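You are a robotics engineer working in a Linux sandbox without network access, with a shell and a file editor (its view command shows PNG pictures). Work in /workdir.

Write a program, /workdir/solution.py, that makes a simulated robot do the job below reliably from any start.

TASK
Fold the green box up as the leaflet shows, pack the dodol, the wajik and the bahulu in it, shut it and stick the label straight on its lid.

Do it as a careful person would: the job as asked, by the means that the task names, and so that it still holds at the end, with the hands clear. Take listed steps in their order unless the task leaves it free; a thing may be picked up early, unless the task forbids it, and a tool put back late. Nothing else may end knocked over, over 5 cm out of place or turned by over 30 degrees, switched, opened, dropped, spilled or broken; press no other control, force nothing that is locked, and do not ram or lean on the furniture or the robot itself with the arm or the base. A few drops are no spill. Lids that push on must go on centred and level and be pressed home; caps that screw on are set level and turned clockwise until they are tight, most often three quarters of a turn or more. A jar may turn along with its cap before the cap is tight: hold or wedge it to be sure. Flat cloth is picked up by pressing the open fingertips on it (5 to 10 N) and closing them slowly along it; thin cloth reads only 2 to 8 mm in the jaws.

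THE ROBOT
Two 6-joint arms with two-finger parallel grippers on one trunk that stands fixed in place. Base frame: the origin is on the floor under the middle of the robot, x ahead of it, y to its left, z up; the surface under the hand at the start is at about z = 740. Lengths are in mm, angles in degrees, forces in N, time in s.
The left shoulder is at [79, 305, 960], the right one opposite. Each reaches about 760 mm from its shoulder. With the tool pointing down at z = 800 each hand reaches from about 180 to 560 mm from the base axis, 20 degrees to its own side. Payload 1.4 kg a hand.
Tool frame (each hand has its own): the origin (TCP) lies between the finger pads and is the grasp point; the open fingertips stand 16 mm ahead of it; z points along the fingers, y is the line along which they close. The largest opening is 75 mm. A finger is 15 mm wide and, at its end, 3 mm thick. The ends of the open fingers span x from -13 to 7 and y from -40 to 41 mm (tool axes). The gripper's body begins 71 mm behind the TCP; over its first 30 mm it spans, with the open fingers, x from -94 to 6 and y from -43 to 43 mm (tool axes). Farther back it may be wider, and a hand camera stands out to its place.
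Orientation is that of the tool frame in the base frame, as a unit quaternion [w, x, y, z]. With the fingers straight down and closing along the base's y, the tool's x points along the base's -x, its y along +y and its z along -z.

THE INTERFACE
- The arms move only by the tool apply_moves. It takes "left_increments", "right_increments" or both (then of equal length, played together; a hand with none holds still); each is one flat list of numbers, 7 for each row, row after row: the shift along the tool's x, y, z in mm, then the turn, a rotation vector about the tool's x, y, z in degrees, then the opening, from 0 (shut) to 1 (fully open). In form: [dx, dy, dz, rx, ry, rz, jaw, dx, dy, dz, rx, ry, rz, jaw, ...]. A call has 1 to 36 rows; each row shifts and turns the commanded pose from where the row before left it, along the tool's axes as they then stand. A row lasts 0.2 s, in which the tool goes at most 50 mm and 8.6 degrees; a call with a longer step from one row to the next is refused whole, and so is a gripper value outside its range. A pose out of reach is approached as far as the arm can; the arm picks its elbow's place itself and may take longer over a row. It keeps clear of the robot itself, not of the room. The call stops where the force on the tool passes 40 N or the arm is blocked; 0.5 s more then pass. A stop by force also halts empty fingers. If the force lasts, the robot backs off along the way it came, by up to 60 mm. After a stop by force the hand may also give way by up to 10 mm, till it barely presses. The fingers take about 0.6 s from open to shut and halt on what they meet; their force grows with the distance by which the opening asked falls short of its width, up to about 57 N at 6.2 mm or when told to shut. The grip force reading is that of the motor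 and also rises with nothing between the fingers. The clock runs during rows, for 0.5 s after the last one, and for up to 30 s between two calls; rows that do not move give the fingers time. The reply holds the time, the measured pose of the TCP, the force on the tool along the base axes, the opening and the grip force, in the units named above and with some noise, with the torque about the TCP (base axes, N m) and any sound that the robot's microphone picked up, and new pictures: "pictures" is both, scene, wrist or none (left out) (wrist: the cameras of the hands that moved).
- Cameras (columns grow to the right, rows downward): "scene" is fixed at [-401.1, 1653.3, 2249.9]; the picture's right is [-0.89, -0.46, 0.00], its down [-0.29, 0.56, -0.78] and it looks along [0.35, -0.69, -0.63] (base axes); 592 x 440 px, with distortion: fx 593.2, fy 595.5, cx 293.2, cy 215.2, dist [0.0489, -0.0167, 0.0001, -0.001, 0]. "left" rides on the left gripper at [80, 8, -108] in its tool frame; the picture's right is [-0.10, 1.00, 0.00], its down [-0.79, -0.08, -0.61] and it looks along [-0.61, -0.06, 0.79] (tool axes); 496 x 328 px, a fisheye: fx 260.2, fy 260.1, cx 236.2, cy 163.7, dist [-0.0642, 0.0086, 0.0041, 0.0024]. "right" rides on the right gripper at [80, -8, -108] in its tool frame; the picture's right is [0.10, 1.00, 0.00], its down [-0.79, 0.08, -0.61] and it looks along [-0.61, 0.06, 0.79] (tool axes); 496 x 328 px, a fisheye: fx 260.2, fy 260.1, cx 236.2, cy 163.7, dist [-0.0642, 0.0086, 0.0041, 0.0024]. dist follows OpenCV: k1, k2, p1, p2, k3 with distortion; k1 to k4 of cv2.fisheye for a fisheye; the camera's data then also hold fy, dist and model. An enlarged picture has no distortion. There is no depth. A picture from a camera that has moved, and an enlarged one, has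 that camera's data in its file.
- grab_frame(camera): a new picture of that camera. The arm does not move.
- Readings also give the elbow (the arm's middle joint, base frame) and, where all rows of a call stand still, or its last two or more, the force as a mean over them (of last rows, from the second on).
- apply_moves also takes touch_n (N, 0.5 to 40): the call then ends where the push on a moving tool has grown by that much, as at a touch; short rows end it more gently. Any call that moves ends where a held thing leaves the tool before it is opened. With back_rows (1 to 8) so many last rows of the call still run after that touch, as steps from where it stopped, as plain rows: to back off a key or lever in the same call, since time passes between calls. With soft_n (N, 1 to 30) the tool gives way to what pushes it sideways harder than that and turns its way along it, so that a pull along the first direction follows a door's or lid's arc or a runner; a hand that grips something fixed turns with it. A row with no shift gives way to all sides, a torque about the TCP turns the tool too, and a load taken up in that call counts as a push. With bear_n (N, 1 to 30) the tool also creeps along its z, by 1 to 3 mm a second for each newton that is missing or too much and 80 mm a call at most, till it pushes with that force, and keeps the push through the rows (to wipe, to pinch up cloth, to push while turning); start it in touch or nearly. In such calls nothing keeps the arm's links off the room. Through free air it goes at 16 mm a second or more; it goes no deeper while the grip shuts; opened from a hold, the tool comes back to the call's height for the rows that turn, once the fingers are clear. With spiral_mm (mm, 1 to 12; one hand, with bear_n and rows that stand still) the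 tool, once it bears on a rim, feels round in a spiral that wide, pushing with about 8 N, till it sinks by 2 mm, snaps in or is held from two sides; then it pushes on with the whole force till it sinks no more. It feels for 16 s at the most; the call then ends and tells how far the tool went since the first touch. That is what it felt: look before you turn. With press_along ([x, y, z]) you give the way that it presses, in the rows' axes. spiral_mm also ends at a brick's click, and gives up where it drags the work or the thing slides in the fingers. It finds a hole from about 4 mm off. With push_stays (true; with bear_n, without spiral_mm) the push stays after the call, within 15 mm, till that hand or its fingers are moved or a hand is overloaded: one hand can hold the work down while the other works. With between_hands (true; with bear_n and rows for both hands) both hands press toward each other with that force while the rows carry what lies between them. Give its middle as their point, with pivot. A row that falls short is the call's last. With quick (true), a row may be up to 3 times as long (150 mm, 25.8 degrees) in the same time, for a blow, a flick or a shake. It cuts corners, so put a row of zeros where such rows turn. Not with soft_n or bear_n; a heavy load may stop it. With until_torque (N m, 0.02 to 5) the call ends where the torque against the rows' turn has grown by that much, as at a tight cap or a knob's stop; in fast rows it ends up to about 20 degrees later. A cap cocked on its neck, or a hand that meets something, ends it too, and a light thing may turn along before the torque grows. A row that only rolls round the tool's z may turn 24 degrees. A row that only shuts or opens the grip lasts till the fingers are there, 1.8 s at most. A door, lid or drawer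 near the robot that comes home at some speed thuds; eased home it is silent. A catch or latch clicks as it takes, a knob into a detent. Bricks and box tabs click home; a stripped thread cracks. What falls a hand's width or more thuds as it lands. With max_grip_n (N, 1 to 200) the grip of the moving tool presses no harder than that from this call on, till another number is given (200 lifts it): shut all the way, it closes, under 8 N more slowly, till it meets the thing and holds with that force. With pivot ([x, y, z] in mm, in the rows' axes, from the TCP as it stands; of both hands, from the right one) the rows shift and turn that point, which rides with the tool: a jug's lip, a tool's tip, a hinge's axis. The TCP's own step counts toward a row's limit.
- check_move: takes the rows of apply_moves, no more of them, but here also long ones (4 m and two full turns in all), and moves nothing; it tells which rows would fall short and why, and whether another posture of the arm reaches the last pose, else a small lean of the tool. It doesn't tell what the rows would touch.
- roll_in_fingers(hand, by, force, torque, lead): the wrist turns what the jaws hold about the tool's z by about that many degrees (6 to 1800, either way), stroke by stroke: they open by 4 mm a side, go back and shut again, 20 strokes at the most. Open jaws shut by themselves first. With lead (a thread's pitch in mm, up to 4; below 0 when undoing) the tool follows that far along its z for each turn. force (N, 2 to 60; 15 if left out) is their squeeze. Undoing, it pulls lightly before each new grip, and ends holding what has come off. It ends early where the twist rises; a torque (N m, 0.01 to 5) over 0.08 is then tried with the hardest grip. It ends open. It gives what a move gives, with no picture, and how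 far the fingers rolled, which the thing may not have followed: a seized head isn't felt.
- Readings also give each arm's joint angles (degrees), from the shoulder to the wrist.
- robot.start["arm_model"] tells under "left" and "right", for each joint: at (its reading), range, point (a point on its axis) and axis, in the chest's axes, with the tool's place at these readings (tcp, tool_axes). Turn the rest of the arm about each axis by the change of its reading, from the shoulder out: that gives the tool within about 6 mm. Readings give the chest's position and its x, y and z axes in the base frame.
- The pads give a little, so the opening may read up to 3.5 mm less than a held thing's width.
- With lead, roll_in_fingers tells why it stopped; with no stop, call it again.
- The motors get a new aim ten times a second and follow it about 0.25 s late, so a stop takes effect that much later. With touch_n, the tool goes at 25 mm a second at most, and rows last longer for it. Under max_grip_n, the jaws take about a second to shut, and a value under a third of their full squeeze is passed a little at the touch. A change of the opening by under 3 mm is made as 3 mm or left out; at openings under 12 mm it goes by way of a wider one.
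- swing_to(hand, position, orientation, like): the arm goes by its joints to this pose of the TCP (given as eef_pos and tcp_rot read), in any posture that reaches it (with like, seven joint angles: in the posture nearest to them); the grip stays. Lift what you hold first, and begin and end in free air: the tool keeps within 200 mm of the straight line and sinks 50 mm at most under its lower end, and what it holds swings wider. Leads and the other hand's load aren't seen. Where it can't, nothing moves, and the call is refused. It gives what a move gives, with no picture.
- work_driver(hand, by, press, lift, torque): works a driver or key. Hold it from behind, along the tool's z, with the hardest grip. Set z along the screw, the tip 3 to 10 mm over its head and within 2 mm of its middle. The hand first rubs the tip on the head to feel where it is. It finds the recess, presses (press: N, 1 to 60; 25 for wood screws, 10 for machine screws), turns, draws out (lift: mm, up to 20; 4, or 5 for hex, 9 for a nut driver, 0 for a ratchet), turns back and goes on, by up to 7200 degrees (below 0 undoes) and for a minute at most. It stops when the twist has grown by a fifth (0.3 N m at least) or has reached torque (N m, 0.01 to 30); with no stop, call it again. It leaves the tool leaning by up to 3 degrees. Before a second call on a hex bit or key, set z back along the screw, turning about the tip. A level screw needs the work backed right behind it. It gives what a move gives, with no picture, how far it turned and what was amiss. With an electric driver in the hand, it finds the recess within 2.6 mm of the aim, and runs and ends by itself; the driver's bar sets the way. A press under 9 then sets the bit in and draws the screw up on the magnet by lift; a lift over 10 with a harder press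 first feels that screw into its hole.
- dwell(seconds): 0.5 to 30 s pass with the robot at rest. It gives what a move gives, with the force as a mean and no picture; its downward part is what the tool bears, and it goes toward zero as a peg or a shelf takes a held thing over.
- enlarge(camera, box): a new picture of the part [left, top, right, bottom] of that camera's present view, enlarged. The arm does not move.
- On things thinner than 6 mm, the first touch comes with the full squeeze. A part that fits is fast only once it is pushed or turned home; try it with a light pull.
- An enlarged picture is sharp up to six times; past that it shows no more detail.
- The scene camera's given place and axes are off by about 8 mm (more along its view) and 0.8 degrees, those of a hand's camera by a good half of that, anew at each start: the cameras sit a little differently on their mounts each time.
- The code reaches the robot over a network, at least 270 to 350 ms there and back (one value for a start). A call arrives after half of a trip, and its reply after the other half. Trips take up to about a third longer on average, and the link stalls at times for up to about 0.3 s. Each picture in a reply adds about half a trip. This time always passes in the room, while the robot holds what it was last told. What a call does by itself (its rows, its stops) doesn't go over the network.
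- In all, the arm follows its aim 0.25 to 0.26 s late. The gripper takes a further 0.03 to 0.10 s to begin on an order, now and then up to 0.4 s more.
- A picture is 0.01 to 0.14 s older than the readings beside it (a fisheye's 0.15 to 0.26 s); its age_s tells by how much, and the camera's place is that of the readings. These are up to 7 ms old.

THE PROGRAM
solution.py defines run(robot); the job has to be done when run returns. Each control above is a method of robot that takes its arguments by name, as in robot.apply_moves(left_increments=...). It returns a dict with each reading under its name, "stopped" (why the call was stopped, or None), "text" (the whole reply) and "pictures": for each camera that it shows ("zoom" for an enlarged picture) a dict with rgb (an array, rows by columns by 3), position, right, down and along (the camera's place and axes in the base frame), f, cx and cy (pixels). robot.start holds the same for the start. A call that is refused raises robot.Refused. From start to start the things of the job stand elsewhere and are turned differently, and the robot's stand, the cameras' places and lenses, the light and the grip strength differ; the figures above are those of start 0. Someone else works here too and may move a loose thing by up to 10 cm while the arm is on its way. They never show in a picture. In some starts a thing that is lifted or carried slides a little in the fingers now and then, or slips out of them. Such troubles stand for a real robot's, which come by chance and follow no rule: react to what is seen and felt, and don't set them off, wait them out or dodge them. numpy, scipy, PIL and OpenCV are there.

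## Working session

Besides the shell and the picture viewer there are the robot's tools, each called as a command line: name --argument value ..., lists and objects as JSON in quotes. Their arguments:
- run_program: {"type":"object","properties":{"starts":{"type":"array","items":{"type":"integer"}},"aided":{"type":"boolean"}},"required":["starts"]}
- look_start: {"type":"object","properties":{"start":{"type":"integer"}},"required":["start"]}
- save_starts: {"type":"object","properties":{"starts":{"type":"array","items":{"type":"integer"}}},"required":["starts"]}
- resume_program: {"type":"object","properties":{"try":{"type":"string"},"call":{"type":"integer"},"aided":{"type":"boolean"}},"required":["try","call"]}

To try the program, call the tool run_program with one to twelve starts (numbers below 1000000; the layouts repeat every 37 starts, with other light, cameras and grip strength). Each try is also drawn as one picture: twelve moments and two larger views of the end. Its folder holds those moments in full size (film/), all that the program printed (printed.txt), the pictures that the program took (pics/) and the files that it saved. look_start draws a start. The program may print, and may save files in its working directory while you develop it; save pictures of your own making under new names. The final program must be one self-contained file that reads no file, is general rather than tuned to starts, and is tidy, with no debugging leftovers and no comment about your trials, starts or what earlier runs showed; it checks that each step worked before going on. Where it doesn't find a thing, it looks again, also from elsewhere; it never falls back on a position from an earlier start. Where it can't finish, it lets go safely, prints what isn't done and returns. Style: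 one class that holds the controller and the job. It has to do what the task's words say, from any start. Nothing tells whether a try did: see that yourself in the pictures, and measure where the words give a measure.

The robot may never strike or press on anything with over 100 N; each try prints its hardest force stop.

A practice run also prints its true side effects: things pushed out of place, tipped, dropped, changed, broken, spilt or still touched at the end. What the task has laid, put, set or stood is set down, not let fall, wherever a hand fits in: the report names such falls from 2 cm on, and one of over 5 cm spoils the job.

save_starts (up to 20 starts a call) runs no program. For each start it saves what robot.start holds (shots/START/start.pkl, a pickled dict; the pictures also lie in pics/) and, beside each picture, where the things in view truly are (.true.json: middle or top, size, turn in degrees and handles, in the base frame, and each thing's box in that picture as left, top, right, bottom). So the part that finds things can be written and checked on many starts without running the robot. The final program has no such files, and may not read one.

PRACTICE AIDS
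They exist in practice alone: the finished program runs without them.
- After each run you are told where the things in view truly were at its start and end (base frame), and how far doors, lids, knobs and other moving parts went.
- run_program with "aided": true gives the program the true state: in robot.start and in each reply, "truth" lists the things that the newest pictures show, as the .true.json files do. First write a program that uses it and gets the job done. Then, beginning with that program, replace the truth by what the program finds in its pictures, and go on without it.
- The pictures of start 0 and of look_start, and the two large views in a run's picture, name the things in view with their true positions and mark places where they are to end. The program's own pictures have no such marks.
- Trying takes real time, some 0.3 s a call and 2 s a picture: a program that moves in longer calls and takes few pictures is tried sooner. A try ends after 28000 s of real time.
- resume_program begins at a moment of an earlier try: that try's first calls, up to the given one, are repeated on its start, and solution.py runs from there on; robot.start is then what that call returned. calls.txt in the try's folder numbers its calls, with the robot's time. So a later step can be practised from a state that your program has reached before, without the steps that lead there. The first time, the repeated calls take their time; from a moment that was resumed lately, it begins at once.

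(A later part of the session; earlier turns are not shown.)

```bash
cd /workdir && python3 - <<'E'
import pickle,glob
d=sorted(glob.glob('runs/*'))[-1]
o=pickle.load(open(d+'/probe.pkl','rb')); print(d,len(o),sum(x[0]=='body' for x in o))
for x in o[:3]+o[-3:]: print(x[0],{k:str(v)[:500] for k,v in x[-1].items() if k!='text'})
E
```

```text
runs/014_start9 199 80
body {'stopped': 'None', 'right hand would fall short': "row 27, 28, 29, 30, 31, 32, 33, 34, 35, 36 (row 27: the arm would meet the robot's body; short by 4.0 mm and 0.0 degrees; no clear posture reaches the last pose from here)", 'truth': "[{'name': 'green box', 'centre': [311.0, 24.0, 741.0], 'size': [196.0, 108.0, 3.0], 'yaw': -86.0, 'tilt': 0, 'foot_top_z': [740.0, 743.0]}, {'name': 'dodol', 'centre': [483.0, 202.0, 749.0], 'size': [46.0, 85.0, 18.0], 'yaw': -97.0, 'tilt': 0, 'foot_top_z': [740.0, 758.0]}, {'name': 'green box inside', 'top': [315.0, 25.0, 743.0], 'size': [152.0, 81.0], 'yaw': -86.0}, {'name': 'wajik', 'centre': [446.0, 346.0, 749.0], 'size': [46.0, 85.0, 18.0], 'yaw': 127.0, 'tilt': 0, 'foot_top_z': [740.0, 758", 'pictures': '{}'}
body {'stopped': 'None', 'right hand would fall short': "row 20, 21, 22, 23, 24, 25, 26, 27, 28, 29, 30, 31, 32, 33, 34, 35, 36 (row 20: the arm would meet the robot's body; short by 5.0 mm and 0.0 degrees; no clear posture reaches the last pose from here)", 'truth': "[{'name': 'green box', 'centre': [311.0, 24.0, 741.0], 'size': [196.0, 108.0, 3.0], 'yaw': -86.0, 'tilt': 0, 'foot_top_z': [740.0, 743.0]}, {'name': 'dodol', 'centre': [483.0, 202.0, 749.0], 'size': [46.0, 85.0, 18.0], 'yaw': -97.0, 'tilt': 0, 'foot_top_z': [740.0, 758.0]}, {'name': 'green box inside', 'top': [315.0, 25.0, 743.0], 'size': [152.0, 81.0], 'yaw': -86.0}, {'name': 'wajik', 'centre': [446.0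, 346.0, 749.0], 'size': [46.0, 85.0, 18.0], 'yaw': 127.0, 'tilt': 0, 'foot_top_z': [740.0, 758", 'pictures': '{}'}
body {'stopped': 'None', 'right hand would fall short': "row 25, 26, 27, 28, 29, 30, 31, 32, 33, 34, 35, 36 (row 25: the arm would meet the robot's body; short by 10.0 mm and 0.0 degrees; no clear posture reaches the last pose from here)", 'truth': "[{'name': 'green box', 'centre': [311.0, 24.0, 741.0], 'size': [196.0, 108.0, 3.0], 'yaw': -86.0, 'tilt': 0, 'foot_top_z': [740.0, 743.0]}, {'name': 'dodol', 'centre': [483.0, 202.0, 749.0], 'size': [46.0, 85.0, 18.0], 'yaw': -97.0, 'tilt': 0, 'foot_top_z': [740.0, 758.0]}, {'name': 'green box inside', 'top': [315.0, 25.0, 743.0], 'size': [152.0, 81.0], 'yaw': -86.0}, {'name': 'wajik', 'centre': [446.0, 346.0, 749.0], 'size': [46.0, 85.0, 18.0], 'yaw': 127.0, 'tilt': 0, 'foot_top_z': [740.0, 758", 'pictures': '{}'}
arm {'stopped': 'None', 'every row is in reach': '', 'truth': "[{'name': 'green box', 'centre': [311.0, 24.0, 741.0], 'size': [196.0, 108.0, 3.0], 'yaw': -86.0, 'tilt': 0, 'foot_top_z': [740.0, 743.0]}, {'name': 'dodol', 'centre': [483.0, 202.0, 749.0], 'size': [46.0, 85.0, 18.0], 'yaw': -97.0, 'tilt': 0, 'foot_top_z': [740.0, 758.0]}, {'name': 'green box inside', 'top': [315.0, 25.0, 743.0], 'size': [152.0, 81.0], 'yaw': -86.0}, {'name': 'wajik', 'centre': [446.0, 346.0, 749.0], 'size': [46.0, 85.0, 18.0], 'yaw': 127.0, 'tilt': 0, 'foot_top_z': [740.0, 758", 'pictures': '{}'}
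arm {'stopped': 'None', 'right hand would fall short': "row 1, 2, 3, 4, 5, 6, 7, 8, 9, 10, 11, 12, 13, 14, 15, 16, 17, 18, 19, 20, 21, 22, 23, 24, 25, 26, 27, 28, 29, 30, 31, 32, 33, 34, 35, 36 (row 1: the arm would meet the robot's body; short by 31.0 mm and 10.0 degrees; no clear posture reaches the last pose from here; it does with the tool turned by [12.0, 26.0, -9.0] degrees about the base axes)", 'truth': "[{'name': 'green box', 'centre': [311.0, 24.0, 741.0], 'size': [196.0, 108.0, 3.0], 'yaw': -86.0, 'tilt': 0, 'foot_top_z': [740.0, 743.0]}, {'name': 'dodol', 'centre': [483.0, 202.0, 749.0], 'size': [46.0, 85.0, 18.0], 'yaw': -97.0, 'tilt': 0, 'foot_top_z': [740.0, 758.0]}, {'name': 'green box inside', 'top': [315.0, 25.0, 743.0], 'size': [152.0, 81.0], 'yaw': -86.0}, {'name': 'wajik', 'centre': [446.0, 346.0, 749.0], 'size': [46.0, 85.0, 18.0], 'yaw': 127.0, 'tilt': 0, 'foot_top_z': [740.0, 758", 'pictures': '{}'}
arm {'stopped': 'None', 'right hand would fall short': 'row 20, 21, 22, 23, 24, 25, 26, 27, 28, 29, 30, 31, 32, 33, 34, 35, 36 (row 20: the arm would meet the other arm; short by 11.0 mm and 0.0 degrees; another posture of the arm reaches the last pose)', 'truth': "[{'name': 'green box', 'centre': [311.0, 24.0, 741.0], 'size': [196.0, 108.0, 3.0], 'yaw': -86.0, 'tilt': 0, 'foot_top_z': [740.0, 743.0]}, {'name': 'dodol', 'centre': [483.0, 202.0, 749.0], 'size': [46.0, 85.0, 18.0], 'yaw': -97.0, 'tilt': 0, 'foot_top_z': [740.0, 758.0]}, {'name': 'green box inside', 'top': [315.0, 25.0, 743.0], 'size': [152.0, 81.0], 'yaw': -86.0}, {'name': 'wajik', 'centre': [446.0, 346.0, 749.0], 'size': [46.0, 85.0, 18.0], 'yaw': 127.0, 'tilt': 0, 'foot_top_z': [740.0, 758", 'pictures': '{}'}
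```

```bash
cd /workdir && cat > an8.py <<'E'
import pickle,glob,re,sys
import lib0; from lib0 import *
print=lib0._p
exec(open('lib1.py').read())
o=pickle.load(open('runs/014_start9/probe.pkl','rb'))
st=pickle.load(open('shots/9/start.pkl','rb')); K={h:Kin(st['arm_model'][h]) for h in H}
print({k:np.array(v).round(1).tolist() for k,v in st['arm_model']['right'].items()})
def hit(x):
    s=x[-1].get('right hand would fall short'); P=x[-2]
    if not s: return None
    m=re.search(r'\(row (\d+): ([^;]*); short by ([\d.]+) mm and ([\d.]+)',s); k=int(m[1])-1
    if k==0 or float(m[4])>.5 or 'meet' not in m[2]: return None
    d=unit(P[1][:3,3]-P[0][:3,3]); return m[2],T(P[k][:3,:3],P[k][:3,3]-d*float(m[3]))
rows=[]
for x in o:
    h=hit(x)
    if h and 'body' in h[0] and x[0]=='body':
        M=h[1]; q,e=K['right'].ik(M,[30,30,90,40,90,30]); _,_,P=K['right'].fk(q,True)
        rows.append(np.r_[M[:3,3],ap(M,[85,-8,-120]),ap(M,[-44,0,-80]),P[4],P[3],q])
rows=np.array(rows); rows=rows[np.argsort(rows[:,0])]
np.set_printoptions(precision=0,linewidth=220,threshold=100000)
print('tcp cam body P4 P3 q'); print(rows.astype(int))
E
python3 an8.py
```

```text
Traceback (most recent call last):
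  File "/workdir/an8.py", line 7, in <module>
    print({k:np.array(v).round(1).tolist() for k,v in st['arm_model']['right'].items()})
             ~~~~~~~~~~~~~~~~~^^^
numpy._core._exceptions._UFuncOutputCastingError: Cannot cast ufunc 'multiply' output from dtype('float64') to dtype('bool') with casting rule 'same_kind'
```

```bash
cd /workdir && sed -i "s/^print({k:np.array.*/print(st['arm_model']['right'])/" an8.py && python3 an8.py
```

```text
{'at': [44.79, 18.05, 0.0, 88.84, 72.34, 89.29, 44.45], 'range': [[-148.0, 173.0], [-88.0, 118.0], [0.0, 0.0], [2.0, 175.0], [-88.0, 88.0], [2.0, 178.0], [-118.0, 118.0]], 'point': [[60.0, -300.0, -40.9], [74.2, -285.9, 0.0], [74.2, -285.9, 0.0], [132.2, -228.3, 251.0], [311.0, -50.9, 237.2], [339.7, -22.3, 163.8], [311.7, -49.5, 127.9]], 'axis': [[0.0, 0.0, 1.0], [-0.7045, 0.7097, 0.0], [0.0, 0.0, 0.0], [-0.7045, 0.7097, 0.0], [-0.7045, 0.7097, 0.0], [-0.7097, -0.7044, -0.0134], [0.0008, 0.0182, -0.9998]], 'slides': [False, False, False, False, False, False, False], 'tcp': [267.8, -47.4, -3.1], 'tool_axes': [[-1.0, -0.0059, -0.0009], [-0.006, 0.9998, 0.0182], [0.0008, 0.0182, -0.9998]]}
tcp cam body P4 P3 q
[[ 158 -357  758  130 -307  894  227 -314  800  293 -265  846  296 -264  930    8   35  143   31  116    5]
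 [ 159 -446  835   59 -386  925  180 -445  924  188 -452 1018  148 -405 1075  -49  -22  156   26   90  -21]
 [ 163 -251  847  136 -369  931  229 -275  905  294 -329  948  298 -330 1032   -7   11  140   58   58  -46]
 [ 174  -34  780  170 -134  888  254  -71  803  333  -99  846  312 -115  926   36   43  124   21   35   27]
 [ 174   21  766   98   -3  890  223   15  842  249   40  930  228    2 1001   60   33  114   28   83   58]
 [ 175   53  826   90   43  946  218   55  906  235   91  993  219   55 1067   65   33   97   49   89   64]
 [ 176 -146  844   87 -199  949  217 -183  917  248 -201 1004  199 -227 1067   27  -14  154   26   68   33]
 [ 179  -57  826   86  -88  936  216  -61  909  230  -39 1000  203  -81 1068   56    8  132   30   89   50]
 [ 180 -233  810   94 -227  930  223 -240  890  260 -226  977  223 -240 1051   20   -6  153   33   89   29]
 [ 180 -366  775  100 -368  899  227 -357  852  268 -362  937  232 -351 1012  -16    4  155   20   95  -19]
 [ 181   32  847   58  -45  874  180  -14  925  150  -39 1011  123 -116 1033   70    1  150  -19  103   53]
 [ 182 -246  837   80 -202  934  213 -227  921  232 -176  998  205 -196 1075   35  -10  149   45  110   47]
 [ 185  -45  855   87  -77  960  213  -32  941  217    3 1029  196  -36 1100   62   11  119   44   98   45]
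 [ 189  -28  828  106   -5  948  229  -45  908  251  -12  994  230  -45 1068   56   17  121   41   89   77]
 [ 194  -21  787  176  -95  914  261  -12  849  320    2  921  301  -19 1000   49   37  107   42   65   16]
 [ 194 -347  847  102 -445  908  208 -365  935  218 -430 1004  194 -411 1082  -39  -12  148   51   59  -74]
 [ 197  -71  798  161 -108  936  245  -30  864  284   15  937  273    0 1019   54   34  107   52   86   15]
 [ 197  -51  802   79  -77  887  215  -78  887  209  -70  982  174 -124 1035   56    4  147    5   96   61]
 [ 199  -20  835  138  -80  955  233    7  915  252   41 1001  233    7 1075   60   25  107   47   89   21]
 [ 200 -108  851  125  -52  966  226 -137  934  248 -107 1021  219 -137 1094   45   -1  136   43   93   89]
 [ 200 -206  782  166 -138  908  247 -232  855  303 -212  929  285 -219 1010   19   15  142   36   89   67]
 [ 201 -270  792  115 -264  912  244 -277  872  283 -273  958  244 -277 1032    6    0  152   26   89   16]
 [ 202 -312  785  109 -371  883  237 -330  867  266 -370  948  230 -357 1023  -18    1  154   24   70  -29]
 [ 203 -247  855  154 -201  987  243 -285  928  293 -291 1008  263 -292 1086    2   -6  142   51   84   48]
 [ 208 -241  792  149 -313  906  243 -221  874  282 -216  960  243 -231 1033   20    2  150   26   84  -18]
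 [ 208 -247  782  145 -306  902  242 -220  862  278 -205  948  242 -220 1022   23    5  150   23   89  -14]
 [ 209 -288  836  204 -371  959  233 -246  914  282 -235  994  253 -243 1073   16   -4  144   47   88  -54]
 [ 209    8  822  255 -110  895  224   20  912  266   21  997  238  -22 1062   57   22  115   31   66  -39]
 [ 209 -111  849  208 -240  921  227 -107  939  264 -119 1025  222 -156 1088   41   -3  139   30   66  -33]
 [ 210 -177  839  291 -249  938  223 -133  918  284 -106  986  272 -116 1069   40   12  127   58   77  -73]
 [ 210   -3  849  204  -88  969  216   40  929  233   76 1015  216   40 1089   65   28   99   52   89  -15]
 [ 212 -408  786  199 -288  870  242 -416  871  296 -398  948  262 -384 1023  -22    9  145   27  115   49]
 [ 214 -337  856  225 -242  968  193 -370  938  222 -379 1028  179 -358 1097  -26  -26  153   47   93   82]
 [ 214 -282  791  170 -349  915  245 -247  869  287 -234  954  252 -244 1029   16    4  149   28   90  -33]
 [ 216 -252  822  185 -176  944  231 -295  900  273 -297  986  236 -297 1061    0   -8  151   38   88   72]
 [ 219 -316  814  172 -245  934  239 -356  894  276 -367  981  239 -356 1054  -17   -4  149   34   89   45]
 [ 219   11  834  119  -90  873  207    0  924  179   -8 1014  150  -78 1050   67    7  139   -3  105   20]
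 [ 219  -33  764  170  -41  902  244   34  819  258  106  878  256  102  962   63   56   81   66  102   14]
 [ 219 -381  821  261 -367  961  228 -459  867  272 -527  918  277 -531 1001  -46   29  122   60   80   50]
 [ 221 -267  849  249 -364  956  195 -243  933  223 -248 1023  174 -263 1090   17  -30  156   44   81  -94]
 [ 222   -4  796  195  -81  919  242   36  875  264   73  960  246   41 1035   61   36  100   45   89   -3]
 [ 222 -150  797  171 -233  908  244 -122  881  268 -102  971  234 -134 1041   43    9  139   25   88   -9]
 [ 222  -13  814  211  -57  954  232   51  877  248  112  948  241   97 1030   65   46   83   66   97  -10]
 [ 225 -360  782  205 -231  851  234 -361  873  276 -326  951  234 -321 1024   -7    0  155   21  117   72]
 [ 225   38  771  199  -42  891  241   79  851  258  114  938  241   79 1012   64   45   90   44   89   -3]
 [ 226  -92  797  155   -2  889  240 -107  886  253  -55  964  234  -79 1042   51   16  129   40  104  106]
 [ 227 -369  797  214 -399  940  238 -298  853  277 -256  928  245 -263 1006   11    8  154   23  112  -62]
 [ 227 -385  836  154 -272  897  214 -389  927  218 -369 1019  155 -341 1066  -23  -31  163   20  103   39]
 [ 227 -414  802  205 -497  922  242 -373  882  278 -387  968  242 -373 1042  -21    0  149   30   89  -91]
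 [ 230 -217  812  105 -207  890  236 -236  901  236 -229  996  175 -254 1048   21  -20  163   13   94   37]
 [ 232 -405  794  170 -440  923  238 -342  859  258 -317  948  202 -312 1010   -4   -2  163    4  108  -67]
 [ 232 -271  803  115 -277  893  250 -288  891  262 -297  985  202 -298 1044    0  -13  160   15   83   10]
 [ 233   43  775  210  -31  900  234   92  852  241  135  937  227  101 1012   67   47   85   48   96  -10]
 [ 234 -252  761  247 -251  908  225 -171  802  246  -95  855  244  -97  939   47   36  134   34  114  -44]
 [ 238   -9  783  189 -148  788  236  -48  866  234  -96  948  181 -158  965   49   20  156  -47   70   -3]
 [ 240 -366  790  162 -408  908  234 -305  858  241 -276  948  180 -284 1005    7   -5  168   -1  109  -56]
 [ 241 -310  809  269 -391  929  230 -267  889  269 -260  976  230 -268 1050   10   -6  153   33   89  -93]
 [ 244  -66  778  209 -112  914  224   -1  839  215   59  911  204   35  991   66   38  109   41  112  -18]
 [ 245  -85  784  264 -164  907  235  -39  862  254   -4  948  233  -36 1022   56   25  122   32   92  -43]
 [ 246 -407  751  172 -392  878  193 -478  776  153 -553  819  148 -539  901  -69   44  137   16   42   29]
 [ 246 -355  762  200 -240  842  224 -373  849  234 -359  943  173 -338  997  -18   -2  170   -9  100   63]
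 [ 246   -8  760  184 -114  841  298  -44  825  339  -75  905  291 -114  961   38   34  129   -3   54   25]
 [ 249 -357  751  167 -331  871  289 -375  831  326 -387  917  289 -375  991  -18   20  142   17   89    5]
 [ 251 -113  752  166 -121  872  294 -112  832  325  -88  919  295 -112  992   38   28  127   24   89   38]
 [ 253 -406  774  209 -404  915  213 -482  804  194 -561  853  190 -553  936  -62   38  131   31   52   37]
 [ 254  -14  769  365   13  860  232   30  845  270   95  903  270   94  987   61   53   81   72   87 -102]
 [ 257  -45  798  296 -121  918  240   -5  878  260   28  964  240   -5 1038   58   28  112   38   89  -53]
 [ 264    5  792  312  -65  912  242   43  872  261   78  959  242   43 1033   62   36  100   43   89  -56]
 [ 265 -377  770  236 -297  891  222 -421  838  217 -450  928  175 -410  989  -43    8  161   -5   73   66]
 [ 266   13  808  347  -12  928  225   31  888  243   66  974  225   31 1048   63   31  104   43   89  -93]
 [ 268 -337  756  305 -260  876  244 -374  836  281 -389  923  244 -374  997  -22   12  152   15   89   99]
 [ 268 -273  768  183 -370  838  284 -282  857  304 -320  942  250 -315 1007   -4    8  153    6   65  -38]
 [ 273  -21  765  333  -81  885  244   12  845  264   46  931  244   12 1005   59   36  109   34   89  -70]
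 [ 276 -391  782  178 -312  858  301 -369  866  325 -332  951  268 -326 1013   -7    9  148    6  116   15]
 [ 277 -137  780  349 -182  900  242 -110  860  269  -81  946  242 -110 1020   46   17  135   26   89  -96]
 [ 280  -62  752  183 -161  804  240  -41  832  199  -29  917  165  -95  957   62   27  145  -26  119   -8]
 [ 291 -185  800  182  -98  849  282 -178  891  275 -120  966  239 -150 1035   39    9  141   22  124   80]
 [ 292 -408  843  289 -335  971  223 -430  900  208 -448  992  161 -401 1043  -44  -12  160    8   74   98]
 [ 317  -67  795  180  -17  822  290  -67  883  254  -17  956  221  -65 1016   55   21  130   11  131   76]
 [ 352   22  786  312  -60  901  264   29  813  210   32  891  177  -40  916   65   42  131  -37  125  -93]]
```

```bash
cd /workdir && sed -i "s/^print(st\['arm.*//; s/^print('tcp cam.*//" an8.py && cat >> an8.py <<'E'
from scipy.optimize import least_squares
body=[];arms=[];free=[]
for x in o:
    h=hit(x)
    if h and 'body' in h[0]:
        M=h[1]; q,e=K['right'].ik(M,[30,30,90,40,90,30]); body.append((M,K['right'].fk(q,True)[2]))
    if h and 'other' in h[0] and 'left hand would fall short' not in x[-1]:
        M=h[1]; q,e=K['right'].ik(M,[30,30,90,40,90,30]); q2,e=K['left'].ik(x[1],[30,30,90,40,90,30]); arms.append(((M,K['right'].fk(q,True)[2]),(x[1],K['left'].fk(q2,True)[2])))
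print(len(body),len(arms))
def sph(p,M,P):
    S=[];
    for z in np.linspace(-110,-190,5): S.append((*ap(M,[-44,0,z]),p[0],0))
    for x in np.linspace(p[1],p[2],4):
        for y in np.linspace(-p[3],p[3],4): S.append((*ap(M,[x,y,p[4]]),p[5],1))
    for sy in (-1,1):
        for t in np.linspace(0,1,5):
            for x in (0,p[6]): S.append((*ap(M,[x*t,sy*(39+p[7]*t),13-t*60]),4+t*p[8],2))
    S.append((*P[4],p[9],3)); S.append((*P[3],p[10],4))
    for t in np.linspace(0.1,1,10): S.append((*(P[3]+(P[2]-P[3])*t),p[11],5))
    return np.array(S)
def res(p,show=False):
    r=[];w=[]
    for M,P in body:
        S=sph(p,M,P); d=np.hypot(np.maximum(S[:,0]-p[13],0),np.maximum(np.maximum(S[:,2]-p[15],p[14]-S[:,2]),0))-S[:,3]; r.append(d.min()-p[12]); w.append(int(S[d.argmin(),4]))
    for a,b in arms:
        A,B=sph(p,*a),sph(p,*b); d=np.linalg.norm(A[:,None,:3]-B[None,:,:3],axis=2)-A[:,None,3]-B[None,:,3]; r.append(d.min()-p[16]); i,j=np.unravel_index(d.argmin(),d.shape); w.append(int(100+A[i,4]*10+B[j,4]))
    if show: print(' '.join(f'{a}:{b:.0f}' for a,b in sorted(zip(w,r))))
    return np.r_[r,(p-p0)*.15]
p0=np.array([30,-82,-6,35,-80,13,-55,12,10,35,35,25,25,120,880,920,25.])
r=least_squares(res,p0,loss='soft_l1',f_scale=3,diff_step=1e-2); np.set_printoptions(precision=1); print(r.x); res(r.x,True)
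E
python3 an8.py
```

```text
81 99
[   4.8 -102.4   47.3   51.9  -84.2    5.2  -74.9   40.8    1.7   46.2   37.5   25.1   -5.3  207.8  810.3  854.6    2.4]
1:0 1:0 1:0 1:0 1:0 1:0 1:0 1:0 1:0 1:0 1:0 1:0 1:0 1:2 1:3 2:-0 2:-0 2:-0 2:-0 2:-0 2:-0 2:-0 2:-0 2:-0 2:-0 2:-0 2:-0 2:-0 2:-0 2:-0 2:-0 2:-0 2:-0 2:-0 2:-0 2:-0 2:-0 2:-0 2:-0 2:-0 2:-0 2:-0 2:-0 2:-0 2:-0 2:-0 2:-0 2:-0 2:-0 2:0 2:0 2:0 2:0 2:0 2:0 2:0 2:0 2:0 2:0 2:0 2:0 2:1 2:1 2:1 2:1 2:1 2:1 2:1 2:1 2:1 2:1 2:1 2:1 2:1 2:1 2:1 2:1 3:-41 3:-41 3:-4 3:-2 111:-4 111:-3 111:-2 111:-2 111:-1 111:-1 111:-1 111:-0 111:1 111:2 111:2 111:2 111:2 111:2 111:4 111:5 111:33 112:-5 112:-5 112:-1 112:-1 112:-1 112:1 112:4 112:5 112:5 112:9 112:42 113:-39 113:-20 113:-16 113:-15 113:-14 113:-12 113:-10 113:-8 113:-2 113:-2 113:4 113:13 113:14 121:-4 121:-3 121:-1 121:-1 121:1 121:2 121:7 122:-7 122:-6 122:-4 122:-4 122:-4 122:-2 122:-1 122:0 122:0 122:1 122:1 122:5 122:7 122:12 123:-5 123:1 131:-31 131:-25 131:-8 131:-7 131:-2 131:-2 131:2 131:5 131:5 131:9 132:-15 132:11 133:-6 133:-4 133:-3 133:-3 133:-1 133:-1 133:-0 133:0 133:0 133:0 133:1 133:1 133:1 133:2 133:3 133:3 133:5 133:6 133:9 133:10 133:13 133:14 133:20
```

```bash
cd /workdir && python3 - <<'E'
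s=open('an8.py').read()
s=s.replace("d=np.hypot(np.maximum(S[:,0]-p[13],0),np.maximum(np.maximum(S[:,2]-p[15],p[14]-S[:,2]),0))-S[:,3]","a=S[:,0]-p[13]; c=np.maximum(S[:,2]-p[15],p[14]-S[:,2]); d=np.hypot(np.maximum(a,0),np.maximum(c,0))+np.minimum(np.maximum(a,c),0)-S[:,3]")
s=s.replace("    S.append((*P[4],p[9],3));","    S.append((*P[4],p[9],3)); S.append((*(P[4]+np.cross(unit(P[3]-P[4]),unit(np.cross(P[3]-P[4],P[2]-P[3])))*0+unit(P[3]-P[4])*p[17]),p[18],6));")
s=s.replace("p0=np.array([30,-82,-6,35,-80,13,-55,12,10,35,35,25,25,120,880,920,25.])","p0=np.array([30,-82,-6,35,-80,13,-55,12,10,35,35,25,25,140,880,920,25.,30,30])")
open('an8.py','w').write(s)
E
python3 an8.py
```

```text
81 99
[  31.  -161.7   75.6   83.9  -94.4  -25.2  -87.8   88.2  -29.4   42.5   31.4   44.5   -9.6  140.8  739.9  939.    13.9   25.1   24.5]
0:-36 0:6 0:6 0:59 1:-31 1:-24 1:-16 1:-14 1:-10 1:-9 1:-8 1:-8 1:-8 1:-4 1:-4 1:-3 1:-3 1:-3 1:-2 1:-2 1:-2 1:-2 1:-2 1:-1 1:-1 1:-1 1:-1 1:-1 1:1 1:1 1:4 1:4 1:6 1:6 1:7 1:7 1:15 1:17 1:18 1:27 1:28 1:33 1:40 1:42 1:50 1:58 1:58 1:69 2:-22 2:-19 2:-15 2:-11 2:-10 2:-9 2:-8 2:-8 2:-7 2:-5 2:-5 2:-3 2:-2 2:-2 2:-1 2:-1 2:0 2:0 2:0 2:2 2:2 2:2 2:3 2:3 2:3 2:4 2:5 2:6 2:9 2:11 2:13 2:25 5:-1 100:-12 101:-13 101:-11 101:-6 101:-6 101:-3 101:-3 101:-2 101:1 101:3 101:4 101:5 101:5 102:-3 102:3 102:4 102:8 102:9 110:-13 110:-11 110:-4 110:-3 110:-2 110:-2 110:-1 110:-1 110:1 110:2 110:5 110:14 113:-1 113:0 113:1 113:2 113:2 113:2 113:7 113:9 113:14 113:33 113:58 120:2 120:3 120:7 122:-11 122:-9 122:-2 122:-0 122:2 122:8 123:-3 131:-10 131:-8 131:-7 131:-2 131:-1 131:-1 133:-10 133:-8 133:-7 133:-5 133:-5 133:-4 133:-4 133:-4 133:-4 133:-3 133:-3 133:-3 133:-3 133:-3 133:-2 133:-1 133:-1 133:-1 133:0 133:0 133:1 133:2 133:2 133:3 133:3 133:3 133:3 133:5 133:5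 133:6 133:8 133:11 133:12 133:14 135:4 135:6 151:32 153:-3 153:17 155:-24 161:-0 161:0
```

```bash
cd /workdir && python3 - <<'E'
s=open('an8.py').read()
s=s.replace("body.append((M,K['right'].fk(q,True)[2]))","\n        if q[2]<157: body.append((M,K['right'].fk(q,True)[2]))").replace("30]); \n","30])\n")
s=s.replace("    return np.array(S)","    S.append((*ap(M,[85,0,-120]),p[19],7))\n    for x in (20,45,65): S.append((*ap(M,[x,0,-125]),p[20],8))\n    return np.array(S)")
s=s.replace("25,25,140,880,920,25.,30,30])","25,25,140,830,857,25.,30,30,15,8])")
open('an8.py','w').write(s)
E
python3 an8.py
```

```text
72 99
[   5.2 -147.9    6.6   89.   -88.1  -21.2  -89.4   30.9  -12.5   46.6   51.1    5.7   -7.5  176.3  806.8  875.8    6.4   36.5   32.8   11.2    3.9]
1:-4 1:-2 1:-1 1:2 1:4 1:6 1:18 2:-26 2:-16 2:-8 2:-8 2:-7 2:-7 2:-6 2:-6 2:-6 2:-6 2:-5 2:-4 2:-3 2:-3 2:-3 2:-3 2:-3 2:-2 2:-2 2:-2 2:-1 2:-1 2:-1 2:-0 2:-0 2:-0 2:0 2:1 2:1 2:1 2:1 2:1 2:2 2:2 2:2 2:3 2:3 2:3 2:3 2:3 2:4 2:5 2:5 2:6 2:7 2:12 2:18 2:26 3:-52 3:-21 4:-3 7:-8 7:-7 7:-6 7:-2 7:-1 7:2 7:2 7:3 7:4 7:7 7:8 7:11 7:12 8:4 113:-10 113:-5 113:-4 113:-2 113:-1 113:-1 113:1 113:1 113:2 116:1 122:-4 122:1 122:2 122:5 123:7 128:14 131:-11 131:-6 131:-4 131:-2 131:-2 131:2 131:4 131:6 131:12 133:-11 133:-9 133:-9 133:-8 133:-7 133:-6 133:-5 133:-5 133:-5 133:-4 133:-4 133:-4 133:-4 133:-3 133:-3 133:-3 133:-2 133:-2 133:-0 133:0 133:1 133:2 133:2 133:2 133:2 133:3 133:4 133:5 133:5 133:5 133:6 133:8 133:9 133:10 133:12 133:13 133:14 133:15 134:-5 134:1 134:2 134:5 134:9 137:-5 137:-1 137:7 143:-13 143:7 143:8 143:8 143:10 143:12 143:13 143:18 144:-8 144:-7 144:-1 154:3 161:-4 161:2 170:-1 172:-0 173:-24 173:-18 173:-11 173:-7 173:5 173:8 174:-8 174:-4 177:1 183:-5 183:-0 188:-2
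```

```bash
cd /workdir && python3 - <<'E'
s=open('an8.py').read()
s=s[:s.index('def sph(')]
s+='''
def frames(M,P):
    a=unit(P[4]-P[3]); n=unit(np.cross(P[2]-P[3],[0,0,1])); e=unit(P[2]-P[3])
    return np.array([M,T(np.c_[a,n,np.cross(a,n)],P[3]),T(np.c_[e,n,np.cross(e,n)],P[3])])
FB=np.array([frames(*b) for b in body]); FA=np.array([[frames(*a),frames(*b)] for a,b in arms])
S0=[(0,0,40,10,8),(0,-20,45,-30,15),(0,-70,50,-60,20),(0,-10,50,-70,20),(0,-85,25,-80,20),(0,-44,0,-110,35),(0,-44,0,-160,35),(0,85,5,-120,18),(0,40,0,-125,10),(1,84,0,0,38),(1,0,10,0,38),(1,50,0,20,30),(1,50,0,-20,30),(2,60,0,0,28),(2,130,0,0,28)]
idx=np.array([s[0] for s in S0]*2); p0=np.r_[np.array(S0,float)[:,1:].ravel(),140,820,857]
def W(F,S): return np.einsum('nsij,sj->nsi',F[:,idx,:3,:3],S[:,:3])+F[:,idx,:3,3]
def res(p,show=False):
    S=p[:-3].reshape(-1,4); S=np.vstack([S,S*[1,-1,1,1]]); X=W(FB,S); a=X[...,0]-p[-3]; c=np.maximum(X[...,2]-p[-1],p[-2]-X[...,2])
    d=np.hypot(np.maximum(a,0),np.maximum(c,0))+np.minimum(np.maximum(a,c),0)-S[:,3]
    A,B=W(FA[:,0],S),W(FA[:,1],S); D=np.linalg.norm(A[:,:,None]-B[:,None],axis=3)-S[:,3][:,None]-S[:,3]
    r=np.r_[d.min(1),D.min((1,2))]-25
    if show: print(np.sort(r[:len(d)]).round(),np.sort(r[len(d):]).round(),np.bincount(d.argmin(1)%len(S0),minlength=len(S0)),np.bincount(D.min(2).argmin(1)%len(S0),minlength=len(S0)),sep='\\n')
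    return np.r_[r,(p-p0)*.05]
g=np.random.default_rng(0); best=None
for k in range(25):
    r=least_squares(res,(p0 if best is None else best.x)+g.normal(0,7,len(p0))*(k>0),loss='cauchy',f_scale=3,max_nfev=40)
    if best is None or r.cost<best.cost: best=r
print(best.cost); print(np.c_[idx[:len(S0)],best.x[:-3].reshape(-1,4)].round(),best.x[-3:]); res(best.x,True)
'''
open('an9.py','w').write(s)
E
time python3 an9.py
```

```text
72 99Traceback (most recent call last):
  File "/workdir/an9.py", line 50, in <module>
    r=least_squares(res,(p0 if best is None else best.x)+g.normal(0,7,len(p0))*(k>0),loss='cauchy',f_scale=3,max_nfev=40)
    return func(*args, **kwargs)
    vector_fun = VectorFunction(
        fun_wrapped,
    ...<6 lines>...
        workers=workers
    )
    self._update_fun()
    ~~~~~~~~~~~~~~~~^^
    self.f = self.fun_wrapped(xp_copy(self.x))
             ~~~~~~~~~~~~~~~~^^^^^^^^^^^^^^^^^
    return np.atleast_1d(self.fun(x))
                         ~~~~~~~~^^^
    return self.f(x, *self.args, **self.kwargs)
           ~~~~~~^^^^^^^^^^^^^^^^^^^^^^^^^^^^^^
  File "/workdir/an9.py", line 42, in res
    S=p[:-3].reshape(-1,4); S=np.vstack([S,S*[1,-1,1,1]]); X=W(FB,S); a=X[...,0]-p[-3]; c=np.maximum(X[...,2]-p[-1],p[-2]-X[...,2])
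                                                             ~^^^^^^
  File "/workdir/an9.py", line 40, in W
    def W(F,S): return np.einsum('nsij,sj->nsi',F[:,idx,:3,:3],S[:,:3])+F[:,idx,:3,3]
                       ~~~~~~~~~~~~~~~~~~~~~~~~~~~~~~~~~~~~~~~~~~~~~~~~^~~~~~~~~~~~~~
ValueError: operands could not be broadcast together with shapes (72,30,3) (30,72,3) 

real	0m1.045s
user	0m1.070s
sys	0m0.102s
```

```bash
cd /workdir && sed -i "s/+F\[:,idx,:3,3\]/+F[:,idx][:,:,:3,3]/" an9.py && (timeout 900 python3 an9.py > an9.txt 2>&1 &) ; python3 - <<'E'
s=open('/workdir/e7.py').read()
s=s.replace("    B=b.box(); W=lambda *f:B[:3,:3]@f\n","""    B=b.box(); W=lambda *f:B[:3,:3]@f
    g=lambda y,z:tool(B,(0,y,z),(0,0,-1),x=(0,-1,0))
    b.do(right=[g(20,40),g(20,12),dict(G=g(20,3),F=(0,0,-6),n=3)])
    for k in range(5):
        y=20+335-b.box()[0,3]+(b.box()[0,3]-311)
        b.do(right=[dict(G=g(44,3),F=W(0,2.5+k*.7,-6),step=8,n=2)],pictures='wrist'); b.state('drag','right')
        if b.box()[0,3]>331: break
    b.do(right=[dict(F=(0,0,0)),g(44,80)],pictures='wrist'); B=b.box()
""")
s=s[:s.index('def drag')]+'''def run(robot):
    b=Bot2(robot,CAL9)
    try: phys(b,robot)
    except RuntimeError: pass
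    finally: b.save()
'''
open('/workdir/e7.py','w').write(s)
E
cat lib0.py lib1.py e7.py > solution.py
```

```text
(no output)
```

run_program --starts '[9]' --aided true

```text
start 9: the program ran to its end; ended at 17 s after 8 calls; force stops 0; side effects: none; picture: runs/015_start9/film.png
truly, at the start (base frame, mm): green box middle [311.0, 24.0, 741.0], turned -86.0 degrees; dodol middle [483.0, 202.0, 749.0], turned -97.0 degrees; green box inside top [315.0, 25.0, 743.0], turned -86.0 degrees; wajik middle [446.0, 346.0, 749.0], turned 127.0 degrees; bahulu middle [280.0, 440.0, 749.0], turned -47.0 degrees; label middle [361.0, -349.0, 815.0], turned -69.0 degrees; green box right front ear middle [234.0, -99.0, 741.0], turned to -0.0 degrees (shut 90.0, open 0.0); green box right outer wall middle [319.0, -105.0, 741.0], turned to -0.0 degrees (shut 90.0, open 0.0); green box front wall middle [226.0, 19.0, 741.0], turned to 0.0 degrees (shut 90.0, open 0.0); green box right wall top middle [321.0, -140.0, 741.0], turned to 0.0 degrees (shut 90.0, open 0.0); green box left inner wall middle [299.0, 223.0, 741.0], turned to 0.0 degrees (shut 90.0, open 0.0); green box right inner wall middle [323.0, -174.0, 741.0], turned to 0.0 degrees (shut 90.0, open 0.0); green box right back ear middle [402.0, -89.0, 741.0], turned to 0.0 degrees (shut 90.0, open 0.0); green box left wall top middle [301.0, 189.0, 741.0], turned to 0.0 degrees (shut 90.0, open 0.0); green box back wall middle [396.0, 30.0, 741.0], turned to -0.0 degrees (shut 90.0, open 0.0); green box left outer wall middle [303.0, 154.0, 741.0], turned to -0.0 degrees (shut 90.0, open 0.0)
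truly, at the end (base frame, mm): green box middle [318.0, 26.0, 741.0], turned -86.0 degrees; dodol middle [483.0, 204.0, 749.0], turned -96.0 degrees; green box inside top [322.0, 26.0, 743.0], turned -86.0 degrees; wajik middle [446.0, 346.0, 749.0], turned 127.0 degrees; bahulu middle [280.0, 440.0, 749.0], turned -47.0 degrees; label middle [361.0, -349.0, 815.0], turned -69.0 degrees; green box front wall middle [233.0, 21.0, 742.0], turned to 0.0 degrees (shut 90.0, open 0.0); green box right front ear middle [241.0, -98.0, 742.0], turned to 0.0 degrees (shut 90.0, open 0.0); green box right outer wall middle [326.0, -104.0, 742.0], turned to 0.0 degrees (shut 90.0, open 0.0); green box right wall top middle [328.0, -139.0, 742.0], turned to 0.0 degrees (shut 90.0, open 0.0); green box left front ear middle [227.0, 139.0, 742.0], turned to 0.0 degrees (shut 90.0, open 0.0); green box back wall middle [403.0, 31.0, 741.0], turned to -0.0 degrees (shut 90.0, open 0.0); green box right inner wall middle [330.0, -173.0, 742.0], turned to -0.0 degrees (shut 90.0, open 0.0); green box right back ear middle [409.0, -88.0, 742.0], turned to 0.0 degrees (shut 90.0, open 0.0); green box left outer wall middle [310.0, 155.0, 742.0], turned to 0.0 degrees (shut 90.0, open 0.0); green box left wall top middle [308.0, 190.0, 742.0], turned to -0.0 degrees (shut 90.0, open 0.0)
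truly, parts that move: green box right front ear turns from 90 (shut) to 0 (open) degrees: -0 at the start, -0 to -0 on the way, 0 at the end; green box right outer wall turns from 90 (shut) to 0 (open) degrees: -0 at the start, -0 to -0 on the way, 0 at the end; green box front wall turns from 90 (shut) to 0 (open) degrees: 0 at the start, 0 to 0 on the way, 0 at the end; green box right wall top turns from 90 (shut) to 0 (open) degrees: 0 at the start, 0 to 0 on the way, 0 at the end; green box left inner wall turns from 90 (shut) to 0 (open) degrees: 0 at the start, 0 to 0 on the way, 0 at the end; green box right inner wall turns from 90 (shut) to 0 (open) degrees: 0 at the start, 0 to 0 on the way, -0 at the end; green box right back ear turns from 90 (shut) to 0 (open) degrees: 0 at the start, 0 to 0 on the way, 0 at the end; green box left wall top turns from 90 (shut) to 0 (open) degrees: 0 at the start, 0 to 0 on the way, -0 at the end
```

```bash
cd /workdir && cat $(ls -d runs/* | tail -1)/out.txt; cat an9.txt
```

```text
[2] drag t=5.1 | r tip[ 3.8 32.4  2.9] err[ 3.8 -6.6 -0.1] F[ 0.7 -2.5  6.1] w75.0 B316,25,741,-87,0
[3] drag t=6.5 | r tip[ 3.3 36.7  2.7] err[ 3.3 -2.3 -0.3] F[ 1.1 -4.1  5.7] w75.0 B316,25,741,-87,0
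[4] drag t=7.9 | r tip[ 2.7 40.5  2.8] err[ 2.8  1.6 -0.2] F[ 1.8 -4.7  4.4] w75.0 B316,25,741,-87,0
[5] drag t=9.4 | r tip[ 4.4 43.   2.8] err[ 2.8  5.2 -0.2] F[ 1.1 -4.8  5.6] w75.0 B317,26,741,-86,0
[6] drag t=10.9 | r tip[ 4.  46.   2.8] err[ 2.5  9.1 -0.2] F[ 1.7 -5.3  5.8] w75.0 B318,26,741,-86,0
  SHORT right row 14 (row 14: the arm would meet the robot's body; short by 22.0 mm and 2.0 degrees)
```

```bash
cd /workdir && sleep 60; cat an9.txt; ps aux | grep an9 | head -3
```

```text
72 99
433.1281795710591
[[   0.    4.   39.    9.   -5.]
 [   0.    1.   55.  -63.   -3.]
 [   0.  -91.   59.  -71.   -6.]
 [   0.  -17.   45.  -29.   -4.]
 [   0.  -84.   38.  -59.   -0.]
 [   0.  -34.  -22.  -85.  -39.]
 [   0.  -38.   -0. -167.   25.]
 [   0.   89.   -1. -131.   -3.]
 [   0.    6.   13. -130.  -40.]
 [   1.  111.   12.   30.    7.]
 [   1.    8.    8.    5.   28.]
 [   1.   83.    3.   38.   16.]
 [   1.   51.   -7.  -19.   17.]
 [   2.   53.  -20.   -0.   -2.]
 [   2.  148.    1.    5.   -7.]] [151. 801. 864.]
[-61. -32. -22. -17. -10.  -8.  -7.  -4.  -3.  -2.  -1.  -1.  -1.  -1.  -1.  -1.  -1.  -1.  -1.  -1.  -1.  -1.  -0.  -0.  -0.  -0.  -0.  -0.  -0.  -0.  -0.  -0.  -0.  -0.  -0.  -0.   0.   0.   0.   0.   0.   0.   0.
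   0.   0.   0.   0.   0.   0.   0.   0.   0.   0.   1.   1.   1.   1.   1.   1.   1.   1.   2.   3.   4.   4.   4.   4.   5.   6.   7.   9.  17.]
[-9. -7. -5. -5. -4. -4. -4. -3. -3. -2. -2. -2. -2. -2. -2. -2. -2. -2. -2. -2. -1. -1. -1. -1. -1. -1. -1. -1. -1. -1. -1. -1. -1. -1. -1. -1. -1. -1. -0. -0. -0. -0. -0. -0. -0. -0. -0. -0.  0.  0.  0.  0.  0.  0.
  0.  0.  0.  0.  0.  0.  1.  1.  1.  1.  1.  1.  1.  1.  1.  1.  1.  1.  1.  1.  1.  1.  2.  2.  2.  2.  2.  2.  2.  2.  2.  3.  3.  3.  3.  5.  5.  7.  8.  8.  8.  9.  9.  9. 15.]
[18 28 10  3  0  0  3  9  0  0  0  0  1  0  0]
[ 4  5  7  2  7  0  7  9  0 25 12 19  2  0  0]
agent     2634  0.0  0.0   4320  2668 ?        S    07:43   0:00 grep an9
```

```bash
cd /workdir
python3 - <<'E'
s=open('/workdir/e6.py').read()
s=s.replace("for f in (2.5,3.5,3):","for f in (3.8,4.5):")
s=s[:s.index("        cur=5")]+'''        cur=5
        th=lambda a:np.clip(70-a,0,50)
        r=lambda a:112 if a<40 else 105 if a<100 else max(105-(a-100)*1.,55)
        for ph,hold_s,back in ((95,0,20),(95,0,20),(95,20,25),(150,0,55),(170,0,65),(190,0,70),(190,10,70)):
            b.do(left=[arc(a,r(a),th(a)) for a in np.linspace(cur,ph,int((ph-cur)/8)+1)],pictures='wrist' if ph>=170 else None); b.state('lift%d'%ph,'left')
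            if hold_s: b.note(robot.dwell(seconds=hold_s)); b.state('held','left')
            cur=back
            b.do(left=[arc(a,r(a),th(a)) for a in np.linspace(ph,cur,int((ph-cur)/8)+1)]); b.state('back%d'%cur,'left')
        b.note(robot.dwell(seconds=10)); b.state('dwell','left')
    finally: b.save()
'''
s=s.replace("hold=lambda z:tool(B,(75,0,z)","hold=lambda z:tool(B,(80,0,z)")
open('/workdir/e9.py','w').write(s)
E
cat lib0.py lib1.py e9.py > solution.py
```

```text
(no output)
```

run_program --starts '[9]' --aided true

```text
start 9: the program ran to its end; ended at 18 s after 10 calls; force stops 0; side effects: raya box is still touched; picture: runs/016_start9/film.png
truly, at the start (base frame, mm): green box middle [311.0, 24.0, 741.0], turned -86.0 degrees; dodol middle [483.0, 202.0, 749.0], turned -97.0 degrees; green box inside top [315.0, 25.0, 743.0], turned -86.0 degrees; wajik middle [446.0, 346.0, 749.0], turned 127.0 degrees; bahulu middle [280.0, 440.0, 749.0], turned -47.0 degrees; label middle [361.0, -349.0, 815.0], turned -69.0 degrees; green box right front ear middle [234.0, -99.0, 741.0], turned to -0.0 degrees (shut 90.0, open 0.0); green box right outer wall middle [319.0, -105.0, 741.0], turned to -0.0 degrees (shut 90.0, open 0.0); green box front wall middle [226.0, 19.0, 741.0], turned to 0.0 degrees (shut 90.0, open 0.0); green box right wall top middle [321.0, -140.0, 741.0], turned to 0.0 degrees (shut 90.0, open 0.0); green box left inner wall middle [299.0, 223.0, 741.0], turned to 0.0 degrees (shut 90.0, open 0.0); green box right inner wall middle [323.0, -174.0, 741.0], turned to 0.0 degrees (shut 90.0, open 0.0); green box right back ear middle [402.0, -89.0, 741.0], turned to 0.0 degrees (shut 90.0, open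 0.0); green box left wall top middle [301.0, 189.0, 741.0], turned to 0.0 degrees (shut 90.0, open 0.0); green box back wall middle [396.0, 30.0, 741.0], turned to -0.0 degrees (shut 90.0, open 0.0); green box left outer wall middle [303.0, 154.0, 741.0], turned to -0.0 degrees (shut 90.0, open 0.0)
truly, at the end (base frame, mm): green box middle [315.0, 23.0, 741.0], turned -89.0 degrees; dodol middle [483.0, 202.0, 749.0], turned -97.0 degrees; green box inside top [319.0, 23.0, 743.0], turned -89.0 degrees; wajik middle [446.0, 346.0, 749.0], turned 127.0 degrees; bahulu middle [280.0, 440.0, 749.0], turned -47.0 degrees; label middle [361.0, -349.0, 815.0], turned -69.0 degrees; green box left inner wall middle [312.0, 223.0, 743.0], turned to 0.3 degrees (shut 90.0, open 0.0); green box left wall top middle [313.0, 188.0, 742.0], turned to 0.1 degrees (shut 90.0, open 0.0); green box front wall middle [230.0, 22.0, 742.0], turned to 0.0 degrees (shut 90.0, open 0.0); green box back wall middle [401.0, 25.0, 742.0], turned to 0.0 degrees (shut 90.0, open 0.0); green box left outer wall middle [313.0, 153.0, 742.0], turned to 0.4 degrees (shut 90.0, open 0.0); green box left front ear middle [229.0, 141.0, 742.0], turned to 0.0 degrees (shut 90.0, open 0.0); green box right outer wall middle [317.0, -107.0, 742.0], turned to 0.1 degrees (shut 90.0, open 0.0); green box left back ear middle [397.0, 143.0, 742.0], turned to 0.0 degrees (shut 90.0, open 0.0); green box right front ear middle [233.0, -97.0, 742.0], turned to 0.0 degrees (shut 90.0, open 0.0); green box right back ear middle [401.0, -94.0, 742.0], turned to 0.1 degrees (shut 90.0, open 0.0)
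truly, parts that move: green box right front ear turns from 90 (shut) to 0 (open) degrees: -0 at the start, -0 to -0 on the way, 0 at the end; green box right outer wall turns from 90 (shut) to 0 (open) degrees: -0 at the start, -0 to 0.1 on the way, 0.1 at the end; green box front wall turns from 90 (shut) to 0 (open) degrees: 0 at the start, 0 to 0 on the way, 0 at the end; green box right wall top turns from 90 (shut) to 0 (open) degrees: 0 at the start, 0 to 0 on the way, 0 at the end; green box left inner wall turns from 90 (shut) to 0 (open) degrees: 0 at the start, 0 to 1.8 on the way, 0.3 at the end; green box right inner wall turns from 90 (shut) to 0 (open) degrees: 0 at the start, 0 to 0 on the way, 0 at the end; green box right back ear turns from 90 (shut) to 0 (open) degrees: 0 at the start, 0 to 0.1 on the way, 0.1 at the end; green box left wall top turns from 90 (shut) to 0 (open) degrees: 0 at the start, 0 to 2.5 on the way, 0.1 at the end
```

```bash
cd /workdir && cat $(ls -d runs/* | tail -1)/out.txt
```

```text
(array([  7.9,  10.9, 154.4,   7. ,  95.2, 102.6]), np.float64(5.983497354122318e-07))
[2] down t=6.2 | l tip[-213.8  -24.9    5.7] err[-0.5 -6.6 -2.1] F[-1.9 -2.  12.6] w74.9 B311,24,741,-86,0
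[3] in 3.8 t=7.6 | l tip[-212.9  -21.3    6.2] err[ 0.2 -3.2 -1.6] F[ 0.3 -5.6  2.5] w75.0 B312,24,741,-87,0
[4] up9 t=9.2 | l tip[-209.5   12.2   41.9] err[ 1.8 34.9 16.1] F[-0.6  0.2 -0.2] w75.0 B313,24,741,-88,0 lwt=0.6
[5] off t=10.5 | l tip[-214.8  -29.7   24.6] err[-3.6  8.   0.8] F[-0.4 -0.9 -0.3] w75.0 B313,24,741,-88,0 lwt=0.6
[6] down t=12.4 | l tip[-216.   -26.5    6.2] err[-2.7 -8.1 -1.6] F[-0.8 -1.   6.6] w75.0 B313,24,741,-88,0 lwt=0.6
[7] in 4.5 t=13.9 | l tip[-215.5  -20.8    5.8] err[-2.2 -7.5 -2. ] F[-1.8 -6.9  6.1] w75.0 B313,24,741,-88,0 lwt=0.6
[8] up9 t=15.5 | l tip[-215.2  -19.3   25.9] err[-2.5 -0.3  0.2] F[-1.3 -4.7 -0.3] w75.0 B315,23,741,-89,0 liw=1.8 low=7.5 lwt=2.5
[9] up20 t=16.8 | l tip[-206.2   18.    66.9] err[ 0.9 36.9 19.8] F[-0.8  0.3 -1.8] w75.0 B315,23,741,-89,0 low=0.4
[10] off t=18.2 | l tip[-217.1  -36.6   21.5] err[-4.4 -2.6 -2.3] F[-0.2  0.7  0.9] w75.0 B315,23,741,-89,0 low=0.4
```

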